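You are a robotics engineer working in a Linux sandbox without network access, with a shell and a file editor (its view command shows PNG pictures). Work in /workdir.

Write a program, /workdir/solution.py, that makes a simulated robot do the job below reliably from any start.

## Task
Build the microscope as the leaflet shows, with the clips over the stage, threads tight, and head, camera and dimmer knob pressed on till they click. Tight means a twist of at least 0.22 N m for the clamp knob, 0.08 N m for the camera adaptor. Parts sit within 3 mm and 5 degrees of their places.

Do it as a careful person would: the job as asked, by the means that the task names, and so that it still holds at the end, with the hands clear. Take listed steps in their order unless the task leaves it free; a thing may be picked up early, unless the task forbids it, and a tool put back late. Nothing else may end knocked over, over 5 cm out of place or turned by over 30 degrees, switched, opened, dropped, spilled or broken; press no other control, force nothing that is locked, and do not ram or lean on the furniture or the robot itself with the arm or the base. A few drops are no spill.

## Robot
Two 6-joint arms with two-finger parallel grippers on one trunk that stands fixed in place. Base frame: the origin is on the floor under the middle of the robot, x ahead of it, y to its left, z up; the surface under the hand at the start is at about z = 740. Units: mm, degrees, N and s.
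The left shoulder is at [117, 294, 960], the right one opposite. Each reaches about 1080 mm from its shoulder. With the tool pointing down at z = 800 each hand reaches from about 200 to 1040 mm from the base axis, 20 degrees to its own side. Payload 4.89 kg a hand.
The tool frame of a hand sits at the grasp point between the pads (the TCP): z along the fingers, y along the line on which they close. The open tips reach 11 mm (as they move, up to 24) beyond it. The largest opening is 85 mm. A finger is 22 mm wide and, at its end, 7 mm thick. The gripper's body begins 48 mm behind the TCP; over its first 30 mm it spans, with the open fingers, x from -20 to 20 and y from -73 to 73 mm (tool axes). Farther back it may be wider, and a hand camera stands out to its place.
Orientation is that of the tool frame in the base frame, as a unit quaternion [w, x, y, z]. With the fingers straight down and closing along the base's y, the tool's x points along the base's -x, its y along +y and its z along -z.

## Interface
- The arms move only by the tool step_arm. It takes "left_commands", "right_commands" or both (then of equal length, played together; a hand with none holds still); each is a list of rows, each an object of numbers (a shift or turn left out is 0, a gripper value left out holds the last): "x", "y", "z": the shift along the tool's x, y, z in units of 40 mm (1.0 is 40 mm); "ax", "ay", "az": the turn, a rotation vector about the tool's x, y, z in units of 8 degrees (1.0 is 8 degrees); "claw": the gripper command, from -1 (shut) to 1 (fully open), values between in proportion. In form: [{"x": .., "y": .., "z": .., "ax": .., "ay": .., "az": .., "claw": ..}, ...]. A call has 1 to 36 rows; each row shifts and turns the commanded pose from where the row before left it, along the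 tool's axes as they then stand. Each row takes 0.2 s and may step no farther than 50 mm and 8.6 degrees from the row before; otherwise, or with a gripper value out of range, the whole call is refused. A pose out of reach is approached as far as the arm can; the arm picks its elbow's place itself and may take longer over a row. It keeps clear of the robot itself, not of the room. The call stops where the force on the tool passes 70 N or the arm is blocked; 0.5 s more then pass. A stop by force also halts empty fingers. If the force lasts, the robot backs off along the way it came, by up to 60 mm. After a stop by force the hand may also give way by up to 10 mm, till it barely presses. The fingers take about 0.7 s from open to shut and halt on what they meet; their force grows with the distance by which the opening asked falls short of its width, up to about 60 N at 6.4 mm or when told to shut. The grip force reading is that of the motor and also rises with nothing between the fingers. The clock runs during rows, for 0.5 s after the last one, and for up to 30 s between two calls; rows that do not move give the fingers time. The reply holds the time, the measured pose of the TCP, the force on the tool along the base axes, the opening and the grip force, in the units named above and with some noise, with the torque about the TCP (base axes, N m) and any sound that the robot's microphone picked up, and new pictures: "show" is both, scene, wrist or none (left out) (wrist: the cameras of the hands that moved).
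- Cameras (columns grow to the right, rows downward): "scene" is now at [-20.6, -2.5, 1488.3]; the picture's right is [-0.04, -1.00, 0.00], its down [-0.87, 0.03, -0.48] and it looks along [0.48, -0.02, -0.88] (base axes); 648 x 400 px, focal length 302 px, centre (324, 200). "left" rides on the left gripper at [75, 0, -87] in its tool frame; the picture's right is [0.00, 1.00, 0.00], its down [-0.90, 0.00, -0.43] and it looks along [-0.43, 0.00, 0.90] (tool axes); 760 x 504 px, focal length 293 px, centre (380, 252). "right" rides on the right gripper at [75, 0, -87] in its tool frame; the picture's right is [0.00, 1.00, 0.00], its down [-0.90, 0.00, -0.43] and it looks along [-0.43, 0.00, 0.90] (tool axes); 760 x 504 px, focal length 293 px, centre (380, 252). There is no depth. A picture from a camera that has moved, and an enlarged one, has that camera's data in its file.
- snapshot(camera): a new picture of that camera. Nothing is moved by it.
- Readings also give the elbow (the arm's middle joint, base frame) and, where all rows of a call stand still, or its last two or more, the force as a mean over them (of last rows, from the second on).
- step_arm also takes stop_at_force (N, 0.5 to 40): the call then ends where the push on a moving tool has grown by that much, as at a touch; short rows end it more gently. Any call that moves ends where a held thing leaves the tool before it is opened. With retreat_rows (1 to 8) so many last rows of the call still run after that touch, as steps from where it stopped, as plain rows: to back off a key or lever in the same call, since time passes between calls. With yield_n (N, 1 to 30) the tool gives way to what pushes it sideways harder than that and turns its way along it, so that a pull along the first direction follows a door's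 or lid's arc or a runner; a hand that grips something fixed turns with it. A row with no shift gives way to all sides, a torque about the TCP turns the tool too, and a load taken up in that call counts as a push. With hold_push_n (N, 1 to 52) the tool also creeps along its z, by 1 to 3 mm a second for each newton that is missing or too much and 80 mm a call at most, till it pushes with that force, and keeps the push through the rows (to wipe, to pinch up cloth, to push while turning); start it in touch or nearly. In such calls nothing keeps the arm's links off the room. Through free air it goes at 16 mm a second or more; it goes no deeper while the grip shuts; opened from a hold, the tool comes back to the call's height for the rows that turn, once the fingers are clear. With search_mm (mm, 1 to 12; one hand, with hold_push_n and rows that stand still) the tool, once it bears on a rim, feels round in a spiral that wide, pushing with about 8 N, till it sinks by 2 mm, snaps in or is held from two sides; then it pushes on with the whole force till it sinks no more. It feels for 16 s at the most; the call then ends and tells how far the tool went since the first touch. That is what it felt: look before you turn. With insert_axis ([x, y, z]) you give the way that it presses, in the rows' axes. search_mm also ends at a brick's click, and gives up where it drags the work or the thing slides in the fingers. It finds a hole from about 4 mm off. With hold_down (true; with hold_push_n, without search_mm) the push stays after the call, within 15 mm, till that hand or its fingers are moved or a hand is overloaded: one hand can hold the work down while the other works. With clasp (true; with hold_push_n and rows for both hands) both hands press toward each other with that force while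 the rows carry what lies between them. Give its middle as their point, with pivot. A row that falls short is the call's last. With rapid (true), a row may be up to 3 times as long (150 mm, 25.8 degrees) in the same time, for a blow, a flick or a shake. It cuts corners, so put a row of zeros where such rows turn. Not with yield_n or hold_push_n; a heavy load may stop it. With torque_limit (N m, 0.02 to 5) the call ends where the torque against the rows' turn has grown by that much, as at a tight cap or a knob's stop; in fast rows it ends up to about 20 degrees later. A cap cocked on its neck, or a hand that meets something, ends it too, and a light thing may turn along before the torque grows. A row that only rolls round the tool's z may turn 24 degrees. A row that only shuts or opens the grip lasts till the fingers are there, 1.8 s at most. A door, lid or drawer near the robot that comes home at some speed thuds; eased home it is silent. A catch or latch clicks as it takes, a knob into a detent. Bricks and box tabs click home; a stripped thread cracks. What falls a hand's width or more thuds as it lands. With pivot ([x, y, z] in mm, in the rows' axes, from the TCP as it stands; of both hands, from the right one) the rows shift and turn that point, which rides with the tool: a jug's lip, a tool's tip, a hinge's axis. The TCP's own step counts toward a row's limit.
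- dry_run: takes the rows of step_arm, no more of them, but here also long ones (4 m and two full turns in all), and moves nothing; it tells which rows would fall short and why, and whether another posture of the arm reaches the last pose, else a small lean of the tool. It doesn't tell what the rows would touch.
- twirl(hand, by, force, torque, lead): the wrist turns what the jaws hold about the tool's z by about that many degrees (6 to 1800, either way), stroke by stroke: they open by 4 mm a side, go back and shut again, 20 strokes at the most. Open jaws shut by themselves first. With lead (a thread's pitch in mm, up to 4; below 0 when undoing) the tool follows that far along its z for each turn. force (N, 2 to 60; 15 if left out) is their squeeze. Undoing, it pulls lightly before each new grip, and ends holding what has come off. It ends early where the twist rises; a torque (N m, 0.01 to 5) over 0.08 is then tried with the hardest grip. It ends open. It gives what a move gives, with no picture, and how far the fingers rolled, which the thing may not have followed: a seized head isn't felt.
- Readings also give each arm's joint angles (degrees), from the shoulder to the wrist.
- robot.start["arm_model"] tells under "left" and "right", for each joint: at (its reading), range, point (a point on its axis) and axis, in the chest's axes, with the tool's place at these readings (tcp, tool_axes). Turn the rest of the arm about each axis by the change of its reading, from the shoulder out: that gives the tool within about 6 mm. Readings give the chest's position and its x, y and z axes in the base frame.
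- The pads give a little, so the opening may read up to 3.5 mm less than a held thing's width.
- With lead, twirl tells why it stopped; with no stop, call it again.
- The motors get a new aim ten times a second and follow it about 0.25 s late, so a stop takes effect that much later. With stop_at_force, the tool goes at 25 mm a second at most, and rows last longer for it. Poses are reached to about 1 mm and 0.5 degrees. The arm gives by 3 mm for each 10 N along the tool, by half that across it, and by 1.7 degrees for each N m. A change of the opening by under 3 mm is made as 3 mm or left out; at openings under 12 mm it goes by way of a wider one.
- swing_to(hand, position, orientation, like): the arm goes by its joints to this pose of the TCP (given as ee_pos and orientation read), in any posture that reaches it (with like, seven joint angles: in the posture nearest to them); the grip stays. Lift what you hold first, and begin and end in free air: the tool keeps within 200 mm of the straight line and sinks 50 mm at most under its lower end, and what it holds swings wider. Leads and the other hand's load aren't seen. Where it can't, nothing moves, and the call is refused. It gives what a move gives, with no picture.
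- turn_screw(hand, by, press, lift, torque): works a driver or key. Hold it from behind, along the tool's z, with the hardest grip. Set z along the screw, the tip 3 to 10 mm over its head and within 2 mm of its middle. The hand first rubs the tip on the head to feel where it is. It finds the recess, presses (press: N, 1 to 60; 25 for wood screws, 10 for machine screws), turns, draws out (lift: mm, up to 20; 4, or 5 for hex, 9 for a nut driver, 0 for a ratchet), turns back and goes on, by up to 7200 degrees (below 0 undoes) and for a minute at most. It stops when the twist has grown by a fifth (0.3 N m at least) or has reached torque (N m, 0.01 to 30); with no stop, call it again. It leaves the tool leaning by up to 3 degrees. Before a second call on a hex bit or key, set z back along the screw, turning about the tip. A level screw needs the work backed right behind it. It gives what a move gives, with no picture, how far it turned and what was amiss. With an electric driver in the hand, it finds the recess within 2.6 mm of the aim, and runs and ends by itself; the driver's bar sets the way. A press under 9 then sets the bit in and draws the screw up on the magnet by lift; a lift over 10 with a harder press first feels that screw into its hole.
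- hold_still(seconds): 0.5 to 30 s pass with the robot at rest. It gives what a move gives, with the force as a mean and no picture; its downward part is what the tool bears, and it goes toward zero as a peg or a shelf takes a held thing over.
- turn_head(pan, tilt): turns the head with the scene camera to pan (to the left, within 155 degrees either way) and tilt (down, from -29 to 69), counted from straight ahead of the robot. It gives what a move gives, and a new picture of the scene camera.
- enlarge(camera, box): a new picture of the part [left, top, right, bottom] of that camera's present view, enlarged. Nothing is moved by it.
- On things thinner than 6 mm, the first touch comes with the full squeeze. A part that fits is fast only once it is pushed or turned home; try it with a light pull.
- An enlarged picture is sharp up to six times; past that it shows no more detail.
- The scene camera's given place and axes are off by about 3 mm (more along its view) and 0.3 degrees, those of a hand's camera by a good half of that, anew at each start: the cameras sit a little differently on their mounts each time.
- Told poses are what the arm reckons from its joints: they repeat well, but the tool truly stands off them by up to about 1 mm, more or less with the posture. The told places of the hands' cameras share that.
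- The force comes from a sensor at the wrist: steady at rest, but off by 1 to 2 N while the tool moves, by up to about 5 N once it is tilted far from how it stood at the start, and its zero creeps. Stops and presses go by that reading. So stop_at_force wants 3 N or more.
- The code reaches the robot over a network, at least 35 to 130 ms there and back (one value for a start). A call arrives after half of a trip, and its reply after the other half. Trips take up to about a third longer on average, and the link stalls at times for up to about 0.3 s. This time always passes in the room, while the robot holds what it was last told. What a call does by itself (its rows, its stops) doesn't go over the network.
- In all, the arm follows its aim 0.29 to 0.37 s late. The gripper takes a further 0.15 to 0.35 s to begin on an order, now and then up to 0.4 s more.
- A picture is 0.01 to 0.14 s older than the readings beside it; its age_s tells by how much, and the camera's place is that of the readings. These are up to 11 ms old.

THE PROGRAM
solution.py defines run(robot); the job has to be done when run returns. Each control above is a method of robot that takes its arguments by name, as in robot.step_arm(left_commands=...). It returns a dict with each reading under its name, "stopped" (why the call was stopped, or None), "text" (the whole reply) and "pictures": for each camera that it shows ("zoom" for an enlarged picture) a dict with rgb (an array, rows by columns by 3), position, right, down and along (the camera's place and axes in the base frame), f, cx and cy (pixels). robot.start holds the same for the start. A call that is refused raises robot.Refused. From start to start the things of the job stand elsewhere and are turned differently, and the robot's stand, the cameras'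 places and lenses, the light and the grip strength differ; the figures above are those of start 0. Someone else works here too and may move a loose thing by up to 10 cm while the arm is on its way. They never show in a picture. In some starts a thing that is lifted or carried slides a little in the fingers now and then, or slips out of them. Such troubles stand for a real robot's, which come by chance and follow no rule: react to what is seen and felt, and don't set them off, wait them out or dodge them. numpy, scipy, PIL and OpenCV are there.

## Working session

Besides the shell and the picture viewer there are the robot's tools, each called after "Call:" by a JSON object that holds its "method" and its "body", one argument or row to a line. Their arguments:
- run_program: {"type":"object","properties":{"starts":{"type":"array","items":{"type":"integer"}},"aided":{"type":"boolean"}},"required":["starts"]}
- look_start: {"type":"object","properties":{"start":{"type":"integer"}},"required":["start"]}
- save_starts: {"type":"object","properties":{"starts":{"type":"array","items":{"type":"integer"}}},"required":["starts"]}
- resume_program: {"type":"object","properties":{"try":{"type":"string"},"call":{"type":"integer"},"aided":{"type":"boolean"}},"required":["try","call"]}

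Start 0 reads:
t: 0.0
left_ee_pos: [527.8, 483.3, 1089.8]
left_orientation: [0.0, 0.0, 1.0, 0.0]
left_force: [0.0, 0.0, 0.0]
left_moment: [0.0, 0.0, 0.0]
left_opening: 85.2
left_gripper_force: 0.0
left_joint angles: [-24.2, -4.9, 0.0, 102.4, 97.6, 90.0, -24.2]
left_elbow: [30.0, 399.0, 1383.0]
right_ee_pos: [556.4, -70.8, 1027.2]
right_orientation: [0.002, -0.001, 1.0, -0.001]
right_force: [0.0, 0.0, 0.0]
right_moment: [0.0, 0.0, 0.0]
right_opening: 85.2
right_gripper_force: 0.1
right_joint angles: [22.4, 15.4, 0.0, 89.5, 105.0, 90.1, 22.3]
right_elbow: [161.1, -370.9, 1370.1]
chest position: [-0.0, 0.1, 960.1]
chest axes: [[1.0, 0.0, 0.0], [0.0, 1.0, 0.0], [0.0, 0.0, 1.0]]
head pan, tilt: [-2.2, 61.1]
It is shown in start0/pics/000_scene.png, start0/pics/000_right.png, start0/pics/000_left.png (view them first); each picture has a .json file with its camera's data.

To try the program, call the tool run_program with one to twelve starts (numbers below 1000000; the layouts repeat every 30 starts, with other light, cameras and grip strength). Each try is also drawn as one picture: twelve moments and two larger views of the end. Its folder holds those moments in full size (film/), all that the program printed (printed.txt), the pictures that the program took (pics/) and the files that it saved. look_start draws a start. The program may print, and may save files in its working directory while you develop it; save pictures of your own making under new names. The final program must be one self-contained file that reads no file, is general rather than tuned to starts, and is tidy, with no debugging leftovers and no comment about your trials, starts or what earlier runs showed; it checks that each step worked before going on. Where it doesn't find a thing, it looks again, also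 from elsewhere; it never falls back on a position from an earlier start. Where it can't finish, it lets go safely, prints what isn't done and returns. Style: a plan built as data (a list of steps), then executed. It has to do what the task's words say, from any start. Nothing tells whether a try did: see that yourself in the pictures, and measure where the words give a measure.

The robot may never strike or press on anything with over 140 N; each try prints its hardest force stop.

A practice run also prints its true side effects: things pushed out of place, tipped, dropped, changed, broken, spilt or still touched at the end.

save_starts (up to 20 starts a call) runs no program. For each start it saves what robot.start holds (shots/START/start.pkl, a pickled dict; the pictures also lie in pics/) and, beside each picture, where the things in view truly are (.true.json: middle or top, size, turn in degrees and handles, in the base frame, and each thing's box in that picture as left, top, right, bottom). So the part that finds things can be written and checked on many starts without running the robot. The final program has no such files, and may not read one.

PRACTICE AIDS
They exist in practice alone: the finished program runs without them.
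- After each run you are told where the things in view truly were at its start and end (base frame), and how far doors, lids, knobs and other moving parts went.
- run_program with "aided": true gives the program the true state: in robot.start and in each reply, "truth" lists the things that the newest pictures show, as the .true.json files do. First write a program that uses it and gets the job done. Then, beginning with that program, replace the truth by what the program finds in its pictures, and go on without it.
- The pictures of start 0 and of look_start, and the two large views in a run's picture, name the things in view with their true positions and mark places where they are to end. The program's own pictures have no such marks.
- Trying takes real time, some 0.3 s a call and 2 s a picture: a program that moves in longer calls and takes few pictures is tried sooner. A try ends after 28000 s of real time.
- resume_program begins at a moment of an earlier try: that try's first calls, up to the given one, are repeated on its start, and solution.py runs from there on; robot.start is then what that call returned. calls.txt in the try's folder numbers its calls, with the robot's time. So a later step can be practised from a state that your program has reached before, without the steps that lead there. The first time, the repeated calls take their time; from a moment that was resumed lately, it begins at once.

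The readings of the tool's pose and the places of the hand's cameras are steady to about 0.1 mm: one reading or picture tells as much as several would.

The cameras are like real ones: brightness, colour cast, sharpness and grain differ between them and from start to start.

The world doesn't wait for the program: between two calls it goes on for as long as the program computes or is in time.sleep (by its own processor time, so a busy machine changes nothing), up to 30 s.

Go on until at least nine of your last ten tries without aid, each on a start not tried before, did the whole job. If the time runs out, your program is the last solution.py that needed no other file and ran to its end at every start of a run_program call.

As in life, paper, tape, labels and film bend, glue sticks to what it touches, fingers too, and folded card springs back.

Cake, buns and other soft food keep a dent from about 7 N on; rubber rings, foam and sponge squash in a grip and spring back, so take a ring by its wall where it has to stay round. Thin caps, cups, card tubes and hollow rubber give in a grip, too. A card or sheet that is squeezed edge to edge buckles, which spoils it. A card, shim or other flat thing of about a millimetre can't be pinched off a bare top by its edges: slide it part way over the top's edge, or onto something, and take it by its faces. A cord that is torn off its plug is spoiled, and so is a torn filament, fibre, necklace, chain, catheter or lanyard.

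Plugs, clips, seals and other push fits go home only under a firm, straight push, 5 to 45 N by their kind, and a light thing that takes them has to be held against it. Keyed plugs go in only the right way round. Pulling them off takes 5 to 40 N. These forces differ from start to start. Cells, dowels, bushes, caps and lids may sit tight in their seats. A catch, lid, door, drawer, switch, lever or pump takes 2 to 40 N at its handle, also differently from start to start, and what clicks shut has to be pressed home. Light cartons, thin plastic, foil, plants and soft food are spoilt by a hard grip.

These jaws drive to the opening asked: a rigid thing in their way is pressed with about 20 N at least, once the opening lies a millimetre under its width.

```bash
cd /workdir; ls -laR . | head -50; cat start0/pics/*.json; nproc; free -g
```

```text
.:
total 16
drwxr-xr-x  4 agent agent 4096 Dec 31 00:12 .
drwxr-xr-x 22 root  root  4096 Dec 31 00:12 ..
drwxr-xr-x  2 agent agent 4096 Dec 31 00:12 pics
drwxr-xr-x  3 agent agent 4096 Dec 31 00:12 start0

./pics:
total 8
drwxr-xr-x 2 agent agent 4096 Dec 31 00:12 .
drwxr-xr-x 4 agent agent 4096 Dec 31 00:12 ..

./start0:
total 12
drwxr-xr-x 3 agent agent 4096 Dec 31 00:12 .
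drwxr-xr-x 4 agent agent 4096 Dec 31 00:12 ..
drwxr-xr-x 2 agent agent 4096 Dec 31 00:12 pics

./start0/pics:
total 1428
drwxr-xr-x 2 agent agent   4096 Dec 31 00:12 .
drwxr-xr-x 3 agent agent   4096 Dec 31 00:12 ..
-rw-r--r-- 1 agent agent    195 Jan  1  1970 000_left.json
-rw-r--r-- 1 agent agent 452591 Jan  1  1970 000_left.png
-rw-r--r-- 1 agent agent    192 Jan  1  1970 000_right.json
-rw-r--r-- 1 agent agent 606338 Jan  1  1970 000_right.png
-rw-r--r-- 1 agent agent    196 Jan  1  1970 000_scene.json
-rw-r--r-- 1 agent agent 376508 Jan  1  1970 000_scene.png
{"position": [452.1, 483.1, 1176.8], "right": [0.0003, 1.0, -0.0003], "down": [0.9026, -0.0002, 0.4304], "along": [0.4304, -0.0003, -0.9026], "f": 292.6, "cx": 380.0, "cy": 252.0, "age_s": 0.103}{"position": [480.0, -70.0, 1114.3], "right": [-0.002, 1.0, -0.0016], "down": [0.9014, 0.0025, 0.4331], "along": [0.4331, -0.0007, -0.9014], "f": 292.6, "cx": 380.0, "cy": 252.0, "age_s": 0.1}{"position": [-20.6, -2.5, 1488.3], "right": [-0.0386, -0.9993, 0.0], "down": [-0.8748, 0.0338, -0.4833], "along": [0.4829, -0.0186, -0.8755], "f": 302.0, "cx": 324.0, "cy": 200.0, "age_s": 0.091}2
               total        used        free      shared  buff/cache   available
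Mem:               3           0           3           0           0           3
Swap:              0           0           0
```

View /workdir/start0/pics/000_scene.png

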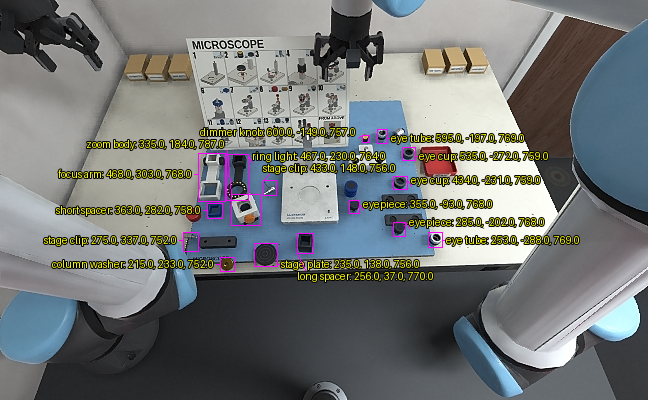

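View /workdir/start0/pics/000_right.png

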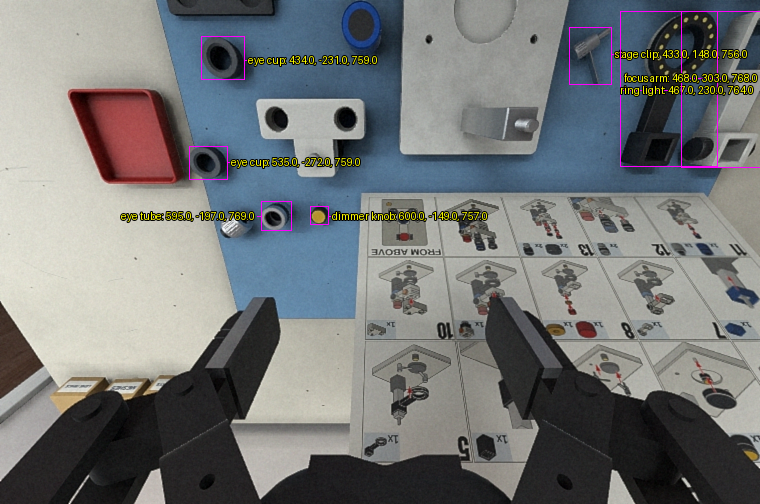

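View /workdir/start0/pics/000_left.png

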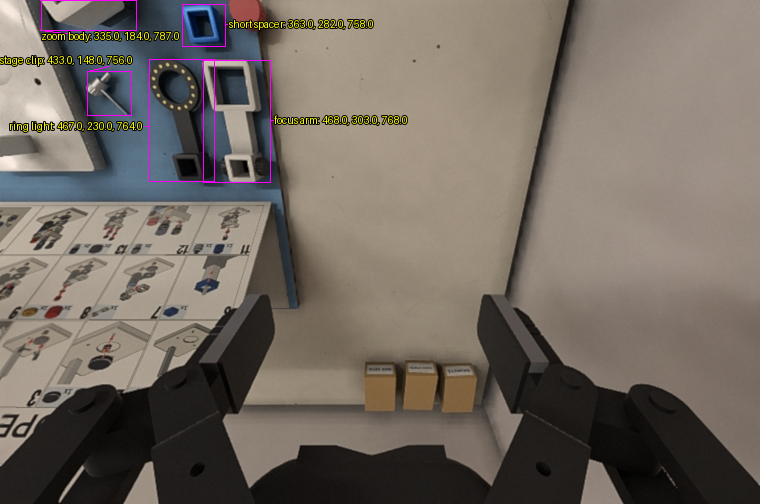

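Call:
{"method": "save_starts", "body": {
  "starts": [0,1,2,3,4,5,6,7,8,9,10,11,12,13,14,15,16,17,18,19]
}}

```text
shots/0: start.pkl, pics/000_scene.true.json, pics/000_right.true.json, pics/000_left.true.json
shots/1: start.pkl, pics/000_scene.true.json, pics/000_right.true.json, pics/000_left.true.json
shots/2: start.pkl, pics/000_scene.true.json, pics/000_right.true.json, pics/000_left.true.json
shots/3: start.pkl, pics/000_scene.true.json, pics/000_right.true.json, pics/000_left.true.json
shots/4: start.pkl, pics/000_scene.true.json, pics/000_right.true.json, pics/000_left.true.json
shots/5: start.pkl, pics/000_scene.true.json, pics/000_right.true.json, pics/000_left.true.json
shots/6: start.pkl, pics/000_scene.true.json, pics/000_right.true.json, pics/000_left.true.json
shots/7: start.pkl, pics/000_scene.true.json, pics/000_right.true.json, pics/000_left.true.json
shots/8: start.pkl, pics/000_scene.true.json, pics/000_right.true.json, pics/000_left.true.json
shots/9: start.pkl, pics/000_scene.true.json, pics/000_right.true.json, pics/000_left.true.json
shots/10: start.pkl, pics/000_scene.true.json, pics/000_right.true.json, pics/000_left.true.json
shots/11: start.pkl, pics/000_scene.true.json, pics/000_right.true.json, pics/000_left.true.json
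shots/12: start.pkl, pics/000_scene.true.json, pics/000_right.true.json, pics/000_left.true.json
shots/13: start.pkl, pics/000_scene.true.json, pics/000_right.true.json, pics/000_left.true.json
shots/14: start.pkl, pics/000_scene.true.json, pics/000_right.true.json, pics/000_left.true.json
shots/15: start.pkl, pics/000_scene.true.json, pics/000_right.true.json, pics/000_left.true.json
shots/16: start.pkl, pics/000_scene.true.json, pics/000_right.true.json, pics/000_left.true.json
shots/17: start.pkl, pics/000_scene.true.json, pics/000_right.true.json, pics/000_left.true.json
shots/18: start.pkl, pics/000_scene.true.json, pics/000_right.true.json, pics/000_left.true.json
shots/19: start.pkl, pics/000_scene.true.json, pics/000_right.true.json, pics/000_left.true.json
```

Call:
{"method": "look_start", "body": {
  "start": 1
}}

```text
t: 0.0
left_ee_pos: [628.6, 439.8, 1076.0]
left_orientation: [0.001, 0.0, 1.0, 0.0]
left_force: [0.0, 0.0, 0.0]
left_moment: [0.0, 0.0, 0.0]
left_opening: 85.3
left_gripper_force: 0.1
left_joint angles: [-15.6, 8.9, 0.0, 90.2, 99.2, 90.0, -15.7]
left_elbow: [125.1, 430.9, 1380.1]
right_ee_pos: [546.8, -126.0, 1047.5]
right_orientation: [0.001, 0.0, 1.0, 0.0]
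right_force: [0.0, 0.0, 0.0]
right_moment: [0.0, 0.0, 0.0]
right_opening: 85.3
right_gripper_force: 0.1
right_joint angles: [17.5, 9.5, 0.0, 93.7, 103.3, 90.0, 17.5]
right_elbow: [125.0, -392.1, 1378.9]
chest position: [0.1, -0.0, 959.8]
chest axes: [[1.0, 0.0, 0.0], [0.0, 1.0, 0.0], [0.0, 0.0, 1.0]]
head pan, tilt: [8.9, 57.2]
pictures: runs/002_start1/pics/000_scene.png, runs/002_start1/pics/000_right.png, runs/002_start1/pics/000_left.png
```

```bash
cd /workdir; ls -R shots/0 runs; for c in scene right left; do echo $c; python3 -c "
import json
d=json.load(open('shots/0/pics/000_$c.true.json'))
print(type(d))
for t in (d if isinstance(d,list) else d.items()): print(t)
"; done; python3 -c "
import pickle
d=pickle.load(open('shots/0/start.pkl','rb'))
for k,v in d.items():
    if k!='pictures': print(k,':',v)
"
```

```text
runs:
002_start1

runs/002_start1:
pics

runs/002_start1/pics:
000_left.json
000_left.png
000_right.json
000_right.png
000_scene.json
000_scene.png

shots/0:
pics
start.pkl

shots/0/pics:
000_left.json
000_left.png
000_left.true.json
000_right.json
000_right.png
000_right.true.json
000_scene.json
000_scene.png
000_scene.true.json
scene
<class 'dict'>
('time_s', 0.0)
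('things', [{'name': 'stage plate', 'centre': [235.0, 138.0, 756.0], 'size': [56.0, 56.0, 12.0], 'yaw': -40.0, 'tilt': 0, 'foot_top_z': [750.0, 762.0], 'box': [254, 243, 277, 266]}, {'name': 'stage clip', 'centre': [275.0, 337.0, 752.0], 'size': [14.0, 47.0, 36.0], 'yaw': -12.0, 'tilt': 90, 'foot_top_z': [737.0, 766.0], 'box': [183, 232, 198, 251]}, {'name': 'stage clip', 'centre': [433.0, 148.0, 756.0], 'size': [14.0, 47.0, 36.0], 'yaw': -145.0, 'tilt': 90, 'foot_top_z': [747.0, 764.0], 'box': [263, 180, 276, 195]}, {'name': 'long spacer', 'centre': [256.0, 37.0, 770.0], 'size': [34.0, 34.0, 40.0], 'yaw': 83.0, 'tilt': 0, 'foot_top_z': [750.0, 790.0], 'box': [297, 233, 313, 253]}, {'name': 'short spacer', 'centre': [363.0, 282.0, 758.0], 'size': [34.0, 34.0, 16.0], 'yaw': 93.0, 'tilt': 0, 'foot_top_z': [750.0, 766.0], 'box': [207, 203, 222, 218]}, {'name': 'ring light', 'centre': [467.0, 230.0, 764.0], 'size': [58.0, 141.0, 28.0], 'yaw': -90.0, 'tilt': 0, 'foot_top_z': [750.0, 778.0], 'box': [226, 154, 248, 200]}, {'name': 'focus arm', 'centre': [468.0, 303.0, 768.0], 'size': [56.0, 139.0, 36.0], 'yaw': -90.0, 'tilt': 0, 'foot_top_z': [750.0, 786.0], 'box': [198, 153, 225, 201]}, {'name': 'column washer', 'centre': [215.0, 233.0, 752.0], 'size': [32.0, 32.0, 8.0], 'yaw': -160.0, 'tilt': 32, 'foot_top_z': [738.0, 766.0], 'box': [220, 257, 234, 271]}, {'name': 'zoom body', 'centre': [335.0, 184.0, 787.0], 'size': [65.0, 54.0, 74.0], 'yaw': -157.0, 'tilt': 0, 'foot_top_z': [750.0, 824.0], 'box': [231, 194, 260, 225]}, {'name': 'eye tube', 'centre': [253.0, -288.0, 769.0], 'size': [28.0, 28.0, 38.0], 'yaw': 129.0, 'tilt': 0, 'foot_top_z': [750.0, 788.0], 'box': [428, 232, 442, 247]}, {'name': 'eyepiece', 'centre': [355.0, -93.0, 768.0], 'size': [26.0, 26.0, 37.0], 'yaw': 174.0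, 'tilt': 0, 'foot_top_z': [750.0, 787.0], 'box': [349, 200, 359, 213]}, {'name': 'eye cup', 'centre': [434.0, -231.0, 759.0], 'size': [35.0, 35.0, 18.0], 'yaw': 93.0, 'tilt': 0, 'foot_top_z': [750.0, 768.0], 'box': [393, 176, 407, 189]}, {'name': 'eye tube', 'centre': [595.0, -197.0, 769.0], 'size': [28.0, 28.0, 38.0], 'yaw': -166.0, 'tilt': 0, 'foot_top_z': [750.0, 788.0], 'box': [377, 129, 387, 143]}, {'name': 'eyepiece', 'centre': [285.0, -202.0, 768.0], 'size': [26.0, 26.0, 37.0], 'yaw': -143.0, 'tilt': 0, 'foot_top_z': [750.0, 787.0], 'box': [393, 222, 405, 236]}, {'name': 'eye cup', 'centre': [535.0, -272.0, 759.0], 'size': [35.0, 35.0, 18.0], 'yaw': 157.0, 'tilt': 0, 'foot_top_z': [750.0, 768.0], 'box': [402, 147, 415, 160]}, {'name': 'dimmer knob', 'centre': [600.0, -149.0, 757.0], 'size': [20.0, 20.0, 15.0], 'yaw': 22.0, 'tilt': 0, 'foot_top_z': [750.0, 765.0], 'box': [362, 135, 369, 142]}])
right
<class 'dict'>
('time_s', 0.0)
('things', [{'name': 'stage plate', 'centre': [235.0, 138.0, 756.0], 'size': [56.0, 56.0, 12.0], 'yaw': -40.0, 'tilt': 0, 'foot_top_z': [750.0, 762.0]}, {'name': 'stage clip', 'centre': [275.0, 337.0, 752.0], 'size': [14.0, 47.0, 36.0], 'yaw': -12.0, 'tilt': 90, 'foot_top_z': [737.0, 766.0]}, {'name': 'stage clip', 'centre': [433.0, 148.0, 756.0], 'size': [14.0, 47.0, 36.0], 'yaw': -145.0, 'tilt': 90, 'foot_top_z': [747.0, 764.0], 'box': [569, 27, 611, 84]}, {'name': 'long spacer', 'centre': [256.0, 37.0, 770.0], 'size': [34.0, 34.0, 40.0], 'yaw': 83.0, 'tilt': 0, 'foot_top_z': [750.0, 790.0]}, {'name': 'short spacer', 'centre': [363.0, 282.0, 758.0], 'size': [34.0, 34.0, 16.0], 'yaw': 93.0, 'tilt': 0, 'foot_top_z': [750.0, 766.0]}, {'name': 'ring light', 'centre': [467.0, 230.0, 764.0], 'size': [58.0, 141.0, 28.0], 'yaw': -90.0, 'tilt':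 0, 'foot_top_z': [750.0, 778.0], 'box': [620, 11, 717, 166]}, {'name': 'focus arm', 'centre': [468.0, 303.0, 768.0], 'size': [56.0, 139.0, 36.0], 'yaw': -90.0, 'tilt': 0, 'foot_top_z': [750.0, 786.0], 'box': [681, 11, 760, 167]}, {'name': 'column washer', 'centre': [215.0, 233.0, 752.0], 'size': [32.0, 32.0, 8.0], 'yaw': -160.0, 'tilt': 32, 'foot_top_z': [738.0, 766.0]}, {'name': 'zoom body', 'centre': [335.0, 184.0, 787.0], 'size': [65.0, 54.0, 74.0], 'yaw': -157.0, 'tilt': 0, 'foot_top_z': [750.0, 824.0]}, {'name': 'eye tube', 'centre': [253.0, -288.0, 769.0], 'size': [28.0, 28.0, 38.0], 'yaw': 129.0, 'tilt': 0, 'foot_top_z': [750.0, 788.0]}, {'name': 'eyepiece', 'centre': [355.0, -93.0, 768.0], 'size': [26.0, 26.0, 37.0], 'yaw': 174.0, 'tilt': 0, 'foot_top_z': [750.0, 787.0]}, {'name': 'eye cup', 'centre': [434.0, -231.0, 759.0], 'size': [35.0, 35.0, 18.0], 'yaw': 93.0, 'tilt': 0, 'foot_top_z': [750.0, 768.0], 'box': [201, 36, 244, 79]}, {'name': 'eye tube', 'centre': [595.0, -197.0, 769.0], 'size': [28.0, 28.0, 38.0], 'yaw': -166.0, 'tilt': 0, 'foot_top_z': [750.0, 788.0], 'box': [261, 201, 291, 230]}, {'name': 'eyepiece', 'centre': [285.0, -202.0, 768.0], 'size': [26.0, 26.0, 37.0], 'yaw': -143.0, 'tilt': 0, 'foot_top_z': [750.0, 787.0]}, {'name': 'eye cup', 'centre': [535.0, -272.0, 759.0], 'size': [35.0, 35.0, 18.0], 'yaw': 157.0, 'tilt': 0, 'foot_top_z': [750.0, 768.0], 'box': [189, 146, 227, 179]}, {'name': 'dimmer knob', 'centre': [600.0, -149.0, 757.0], 'size': [20.0, 20.0, 15.0], 'yaw': 22.0, 'tilt': 0, 'foot_top_z': [750.0, 765.0], 'box': [310, 206, 328, 224]}])
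left
<class 'dict'>
('time_s', 0.0)
('things', [{'name': 'stage plate', 'centre': [235.0, 138.0, 756.0], 'size': [56.0, 56.0, 12.0], 'yaw': -40.0, 'tilt': 0, 'foot_top_z': [750.0, 762.0]}, {'name': 'stage clip', 'centre': [275.0, 337.0, 752.0], 'size': [14.0, 47.0, 36.0], 'yaw': -12.0, 'tilt': 90, 'foot_top_z': [737.0, 766.0]}, {'name': 'stage clip', 'centre': [433.0, 148.0, 756.0], 'size': [14.0, 47.0, 36.0], 'yaw': -145.0, 'tilt': 90, 'foot_top_z': [747.0, 764.0], 'box': [87, 71, 131, 115]}, {'name': 'long spacer', 'centre': [256.0, 37.0, 770.0], 'size': [34.0, 34.0, 40.0], 'yaw': 83.0, 'tilt': 0, 'foot_top_z': [750.0, 790.0]}, {'name': 'short spacer', 'centre': [363.0, 282.0, 758.0], 'size': [34.0, 34.0, 16.0], 'yaw': 93.0, 'tilt': 0, 'foot_top_z': [750.0, 766.0], 'box': [182, 4, 225, 46]}, {'name': 'ring light', 'centre': [467.0, 230.0, 764.0], 'size': [58.0, 141.0, 28.0], 'yaw': -90.0, 'tilt': 0, 'foot_top_z': [750.0, 778.0], 'box': [149, 59, 214, 181]}, {'name': 'focus arm', 'centre': [468.0, 303.0, 768.0], 'size': [56.0, 139.0, 36.0], 'yaw': -90.0, 'tilt': 0, 'foot_top_z': [750.0, 786.0], 'box': [203, 60, 270, 182]}, {'name': 'column washer', 'centre': [215.0, 233.0, 752.0], 'size': [32.0, 32.0, 8.0], 'yaw': -160.0, 'tilt': 32, 'foot_top_z': [738.0, 766.0]}, {'name': 'zoom body', 'centre': [335.0, 184.0, 787.0], 'size': [65.0, 54.0, 74.0], 'yaw': -157.0, 'tilt': 0, 'foot_top_z': [750.0, 824.0], 'box': [41, 0, 136, 30]}, {'name': 'eye tube', 'centre': [253.0, -288.0, 769.0], 'size': [28.0, 28.0, 38.0], 'yaw': 129.0, 'tilt': 0, 'foot_top_z': [750.0, 788.0]}, {'name': 'eyepiece', 'centre': [355.0, -93.0, 768.0], 'size': [26.0, 26.0, 37.0], 'yaw': 174.0, 'tilt': 0, 'foot_top_z': [750.0, 787.0]}, {'name': 'eye cup', 'centre': [434.0, -231.0, 759.0], 'size': [35.0, 35.0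, 18.0], 'yaw': 93.0, 'tilt': 0, 'foot_top_z': [750.0, 768.0]}, {'name': 'eye tube', 'centre': [595.0, -197.0, 769.0], 'size': [28.0, 28.0, 38.0], 'yaw': -166.0, 'tilt': 0, 'foot_top_z': [750.0, 788.0]}, {'name': 'eyepiece', 'centre': [285.0, -202.0, 768.0], 'size': [26.0, 26.0, 37.0], 'yaw': -143.0, 'tilt': 0, 'foot_top_z': [750.0, 787.0]}, {'name': 'eye cup', 'centre': [535.0, -272.0, 759.0], 'size': [35.0, 35.0, 18.0], 'yaw': 157.0, 'tilt': 0, 'foot_top_z': [750.0, 768.0]}, {'name': 'dimmer knob', 'centre': [600.0, -149.0, 757.0], 'size': [20.0, 20.0, 15.0], 'yaw': 22.0, 'tilt': 0, 'foot_top_z': [750.0, 765.0]}])
stopped : None
text : t: 0.0
left_ee_pos: [527.8, 483.3, 1089.8]
left_orientation: [0.0, 0.0, 1.0, 0.0]
left_force: [0.0, 0.0, 0.0]
left_moment: [0.0, 0.0, 0.0]
left_opening: 85.2
left_gripper_force: 0.0
left_joint angles: [-24.2, -4.9, 0.0, 102.4, 97.6, 90.0, -24.2]
left_elbow: [30.0, 399.0, 1383.0]
right_ee_pos: [556.4, -70.8, 1027.2]
right_orientation: [0.002, -0.001, 1.0, -0.001]
right_force: [0.0, 0.0, 0.0]
right_moment: [0.0, 0.0, 0.0]
right_opening: 85.2
right_gripper_force: 0.1
right_joint angles: [22.4, 15.4, 0.0, 89.5, 105.0, 90.1, 22.3]
right_elbow: [161.1, -370.9, 1370.1]
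chest position: [-0.0, 0.1, 960.1]
chest axes: [[1.0, 0.0, 0.0], [0.0, 1.0, 0.0], [0.0, 0.0, 1.0]]
head pan, tilt: [-2.2, 61.1]
t : 0.0
left_ee_pos : [527.8, 483.3, 1089.8]
left_orientation : [0.0, 0.0, 1.0, 0.0]
left_force : [0.0, 0.0, 0.0]
left_moment : [0.0, 0.0, 0.0]
left_opening : 85.2
left_gripper_force : 0.0
left_joint angles : [-24.2, -4.9, 0.0, 102.4, 97.6, 90.0, -24.2]
left_elbow : [30.0, 399.0, 1383.0]
right_ee_pos : [556.4, -70.8, 1027.2]
right_orientation : [0.002, -0.001, 1.0, -0.001]
right_force : [0.0, 0.0, 0.0]
right_moment : [0.0, 0.0, 0.0]
right_opening : 85.2
right_gripper_force : 0.1
right_joint angles : [22.4, 15.4, 0.0, 89.5, 105.0, 90.1, 22.3]
right_elbow : [161.1, -370.9, 1370.1]
chest position : [-0.0, 0.1, 960.1]
chest axes : [[1.0, 0.0, 0.0], [0.0, 1.0, 0.0], [0.0, 0.0, 1.0]]
head pan, tilt : [-2.2, 61.1]
arm_model : {'left': {'at': [-24.2, -4.87, 0.0, 102.43, 97.59, 90.01, -24.22], 'range': [[-170.0, 170.0], [-95.0, 112.0], [0.0, 0.0], [2.0, 164.0], [-66.0, 273.0], [-170.0, 170.0], [-175.0, 175.0]], 'point': [[60.0, 420.0, 0.0], [116.6, 294.1, 0.0], [116.6, 294.1, 0.0], [30.0, 398.8, 423.5], [384.4, 558.1, 371.9], [436.5, 442.3, 371.9], [527.7, 483.4, 271.9]], 'axis': [[0.0, 0.0, -1.0], [-0.41, 0.9121, 0.0], [0.0, 0.0, 0.0], [-0.41, 0.9121, 0.0], [0.41, -0.9121, 0.0], [0.9121, 0.41, 0.0005], [-0.0004, -0.0004, 1.0]], 'slides': [False, False, False, False, False, False, False], 'tcp': [527.8, 483.4, 129.9], 'tool_axes': [[-1.0, 0.0003, -0.0004], [0.0003, 1.0, 0.0004], [0.0004, 0.0004, -1.0]]}, 'right': {'at': [22.43, 15.37, 0.0, 89.5, 104.99, 90.13, 22.32], 'range': [[-170.0, 170.0], [-95.0, 112.0], [0.0, 0.0], [2.0, 164.0], [-66.0, 273.0], [-170.0, 170.0], [-175.0, 175.0]], 'point': [[60.0, -420.0, 0.0], [7.4, -292.4, 0.0], [7.4, -292.4, 0.0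], [161.4, -370.6, 409.8], [511.6, -226.0, 309.2], [463.2, -108.6, 309.2], [555.9, -70.6, 209.5]], 'axis': [[0.0, 0.0, 1.0], [-0.3815, 0.9244, 0.0], [0.0, 0.0, 0.0], [-0.3815, 0.9244, 0.0], [0.3815, -0.9244, 0.0], [-0.9243, -0.3815, -0.0022], [0.0028, -0.0012, -1.0]], 'slides': [False, False, False, False, False, False, False], 'tcp': [556.3, -70.8, 67.4], 'tool_axes': [[-1.0, -0.002, -0.0028], [-0.002, 1.0, -0.0012], [0.0028, -0.0012, -1.0]]}}
```

View /workdir/runs/002_start1/pics/000_scene.png

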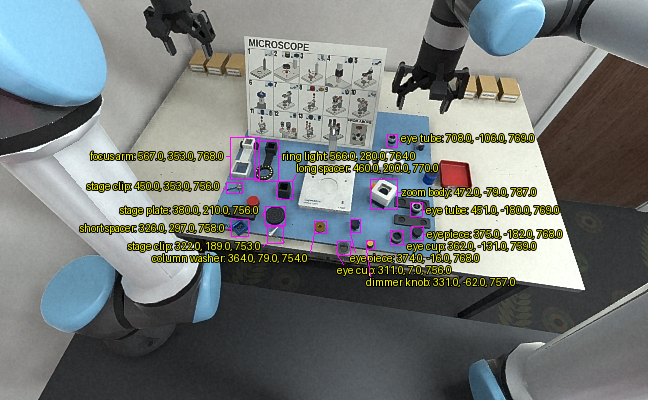

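```bash
cd /workdir; cat > solution.py <<'EOF'
import numpy as np
from PIL import Image
def run(robot):
    print([m for m in dir(robot) if not m.startswith('_')])
    r = robot.step_arm(right_commands=[{"y":-1.0,"z":-0.3}]*8, show="none")
    print(r["text"])
    for box in ([185,30,355,155],[185,45,270,100],[265,45,350,100],[190,80,275,135],[265,80,350,135],[195,105,275,155],[270,105,350,155],
                [180,140,290,215],[180,205,290,275],[270,130,380,200],[270,190,380,265],[350,110,460,185],[350,180,460,255]):
        r = robot.enlarge(camera="scene", box=box)
        p = r["pictures"]["zoom"]
        print(box, p["rgb"].shape, p["f"], p["cx"], p["cy"], r["t"] if "t" in r else None)
    print(r.keys())
    print(r["text"])
EOF
```

```text
(no output)
```

Call:
{"method": "run_program", "body": {
  "starts": [0],
  "aided": true
}}

```text
start 0: the program ran to its end; ended at 3 s after 14 calls; force stops 0; side effects: none; picture: runs/003_start0/film.png
truly, at the start (base frame, mm): stage plate middle [235.0, 138.0, 756.0], turned -40.0 degrees; stage clip middle [275.0, 337.0, 752.0], turned -12.0 degrees; stage clip middle [433.0, 148.0, 756.0], turned -145.0 degrees; long spacer middle [256.0, 37.0, 770.0], turned 83.0 degrees; short spacer middle [363.0, 282.0, 758.0], turned 93.0 degrees; ring light middle [467.0, 230.0, 764.0], turned -90.0 degrees; focus arm middle [468.0, 303.0, 768.0], turned -90.0 degrees; column washer middle [215.0, 233.0, 752.0], turned -160.0 degrees; zoom body middle [335.0, 184.0, 787.0], turned -157.0 degrees; eye tube middle [253.0, -288.0, 769.0], turned 129.0 degrees; eyepiece middle [355.0, -93.0, 768.0], turned 174.0 degrees; eye cup middle [434.0, -231.0, 759.0], turned 93.0 degrees; eye tube middle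 [595.0, -197.0, 769.0], turned -166.0 degrees; eyepiece middle [285.0, -202.0, 768.0], turned -143.0 degrees; eye cup middle [535.0, -272.0, 759.0], turned 157.0 degrees; dimmer knob middle [600.0, -149.0, 757.0], turned 22.0 degrees
truly, at the end (base frame, mm): stage plate middle [235.0, 138.0, 756.0], turned -40.0 degrees; stage clip middle [275.0, 337.0, 752.0], turned -12.0 degrees; stage clip middle [433.0, 148.0, 756.0], turned -145.0 degrees; long spacer middle [256.0, 37.0, 770.0], turned 83.0 degrees; short spacer middle [363.0, 282.0, 758.0], turned 93.0 degrees; ring light middle [467.0, 230.0, 764.0], turned -90.0 degrees; focus arm middle [468.0, 303.0, 768.0], turned -90.0 degrees; column washer middle [215.0, 233.0, 752.0], turned -160.0 degrees; zoom body middle [335.0, 184.0, 787.0], turned -157.0 degrees; eye tube middle [253.0, -288.0, 769.0], turned 129.0 degrees; eyepiece middle [355.0, -93.0, 768.0], turned 174.0 degrees; eye cup middle [434.0, -231.0, 759.0], turned 93.0 degrees; eye tube middle [595.0, -197.0, 769.0], turned -166.0 degrees; eyepiece middle [285.0, -202.0, 768.0], turned -143.0 degrees; eye cup middle [535.0, -272.0, 759.0], turned 157.0 degrees; dimmer knob middle [600.0, -149.0, 757.0], turned 22.0 degrees
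['Refused', 'start']
t: 2.4
left_ee_pos: [527.8, 483.2, 1089.8]
left_orientation: [0.0, 0.0, 1.0, 0.0]
left_force: [0.3, -0.3, 0.3]
left_moment: [0.05, 0.05, -0.01]
left_opening: 85.2
left_gripper_force: 0.0
left_joint angles: [-24.2, -4.9, 0.0, 102.4, 97.6, 90.0, -24.2]
left_elbow: [30.0, 399.0, 1383.0]
right_ee_pos: [556.6, -390.8, 1123.7]
right_orientation: [0.002, -0.001, 1.0, 0.0]
right_force: [-0.3, -0.2, 0.2]
right_moment: [0.02, -0.05, -0.01]
right_opening: 85.2
right_gripper_force: 0.0
right_joint angles: [-12.3, -1.8, 0.0, 94.6, 93.0, 89.9, -12.4]
right_elbow: [48.9, -410.1, 1385.0]
right joints allow a turn about the tool's z of: [180.0, -160.0]
chest position: [-0.0, 0.1, 960.1]
chest axes: [[1.0, -0.0001, 0.0], [0.0001, 1.0, 0.0], [0.0, 0.0, 1.0]]
head pan, tilt: [-2.2, 61.1]
[185, 30, 355, 155] (400, 648, 3) 966.2 496.8 544.0 None
[185, 45, 270, 100] (400, 648, 3) 2196.0 1025.8 1127.3 None
[265, 45, 350, 100] (400, 648, 3) 2196.0 444.0 1127.3 None
[190, 80, 275, 135] (400, 648, 3) 2196.0 989.5 872.7 None
[265, 80, 350, 135] (400, 648, 3) 2196.0 444.0 872.7 None
[195, 105, 275, 155] (400, 648, 3) 2415.6 1036.0 760.0 None
[270, 105, 350, 155] (400, 648, 3) 2415.6 436.0 760.0 None
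[180, 140, 290, 215] (400, 648, 3) 1610.4 798.7 320.0 None
[180, 205, 290, 275] (400, 648, 3) 1725.4 832.6 -28.6 None
[270, 130, 380, 200] (400, 648, 3) 1725.4 318.3 400.0 None
[270, 190, 380, 265] (400, 648, 3) 1610.4 318.7 53.3 None
[350, 110, 460, 185] (400, 648, 3) 1610.4 -108.0 480.0 None
[350, 180, 460, 255] (400, 648, 3) 1610.4 -108.0 106.7 None
dict_keys(['stopped', 'text', '5.33 times; it has an f, cx and cy of its own', 'truth', 'pictures'])
5.33 times; it has an f, cx and cy of its own
```

```bash
cd /workdir; ls -R runs/003_start0; cat runs/003_start0/calls.txt
```

```text
runs/003_start0:
calls.txt
film
film.png
pics
printed.txt
solution.py

runs/003_start0/film:
00_0s.png
01_0s.png
02_0s.png
03_0s.png
04_0s.png
05_0s.png
06_3s.png
07_3s.png
08_3s.png
09_3s.png
10_3s.png
11_3s.png

runs/003_start0/pics:
000_left.json
000_left.png
000_right.json
000_right.png
000_scene.json
000_scene.png
002_zoom.json
002_zoom.png
003_zoom.json
003_zoom.png
004_zoom.json
004_zoom.png
005_zoom.json
005_zoom.png
006_zoom.json
006_zoom.png
007_zoom.json
007_zoom.png
008_zoom.json
008_zoom.png
009_zoom.json
009_zoom.png
010_zoom.json
010_zoom.png
011_zoom.json
011_zoom.png
012_zoom.json
012_zoom.png
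013_zoom.json
013_zoom.png
014_zoom.json
014_zoom.png
1 2.4 s step_arm
2 2.4 s enlarge
3 2.5 s enlarge
4 2.5 s enlarge
5 2.6 s enlarge
6 2.6 s enlarge
7 2.7 s enlarge
8 2.7 s enlarge
9 2.8 s enlarge
10 2.8 s enlarge
11 3.0 s enlarge
12 3.1 s enlarge
13 3.1 s enlarge
14 3.2 s enlarge
```

View /workdir/runs/003_start0/pics/002_zoom.png

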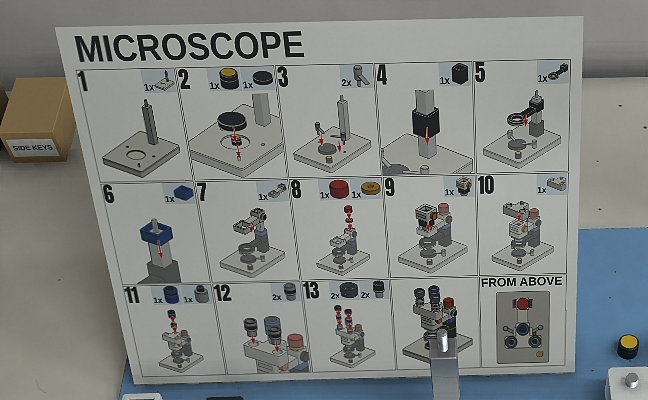

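```bash
cd /workdir; mkdir -p tmp; cat > tile.py <<'EOF'
import sys
from PIL import Image
def tile(files,out,cols=2,scale=1.0):
    ims=[Image.open(f).convert('RGB') for f in files]
    ims=[i.resize((int(i.width*scale),int(i.height*scale)),Image.LANCZOS) for i in ims]
    w=max(i.width for i in ims);h=max(i.height for i in ims)
    rows=(len(ims)+cols-1)//cols
    S=Image.new('RGB',(w*cols,h*rows))
    for k,i in enumerate(ims): S.paste(i,((k%cols)*w,(k//cols)*h))
    S.save(out)
if __name__=='__main__':
    tile(sys.argv[4:],sys.argv[1],int(sys.argv[2]),float(sys.argv[3]))
EOF
python3 tile.py tmp/a.png 2 1 runs/003_start0/pics/00[3-8]_zoom.png;python3 tile.py tmp/b.png 2 1 runs/003_start0/pics/009_zoom.png runs/003_start0/pics/01[0-4]_zoom.png
```

```text
(no output)
```

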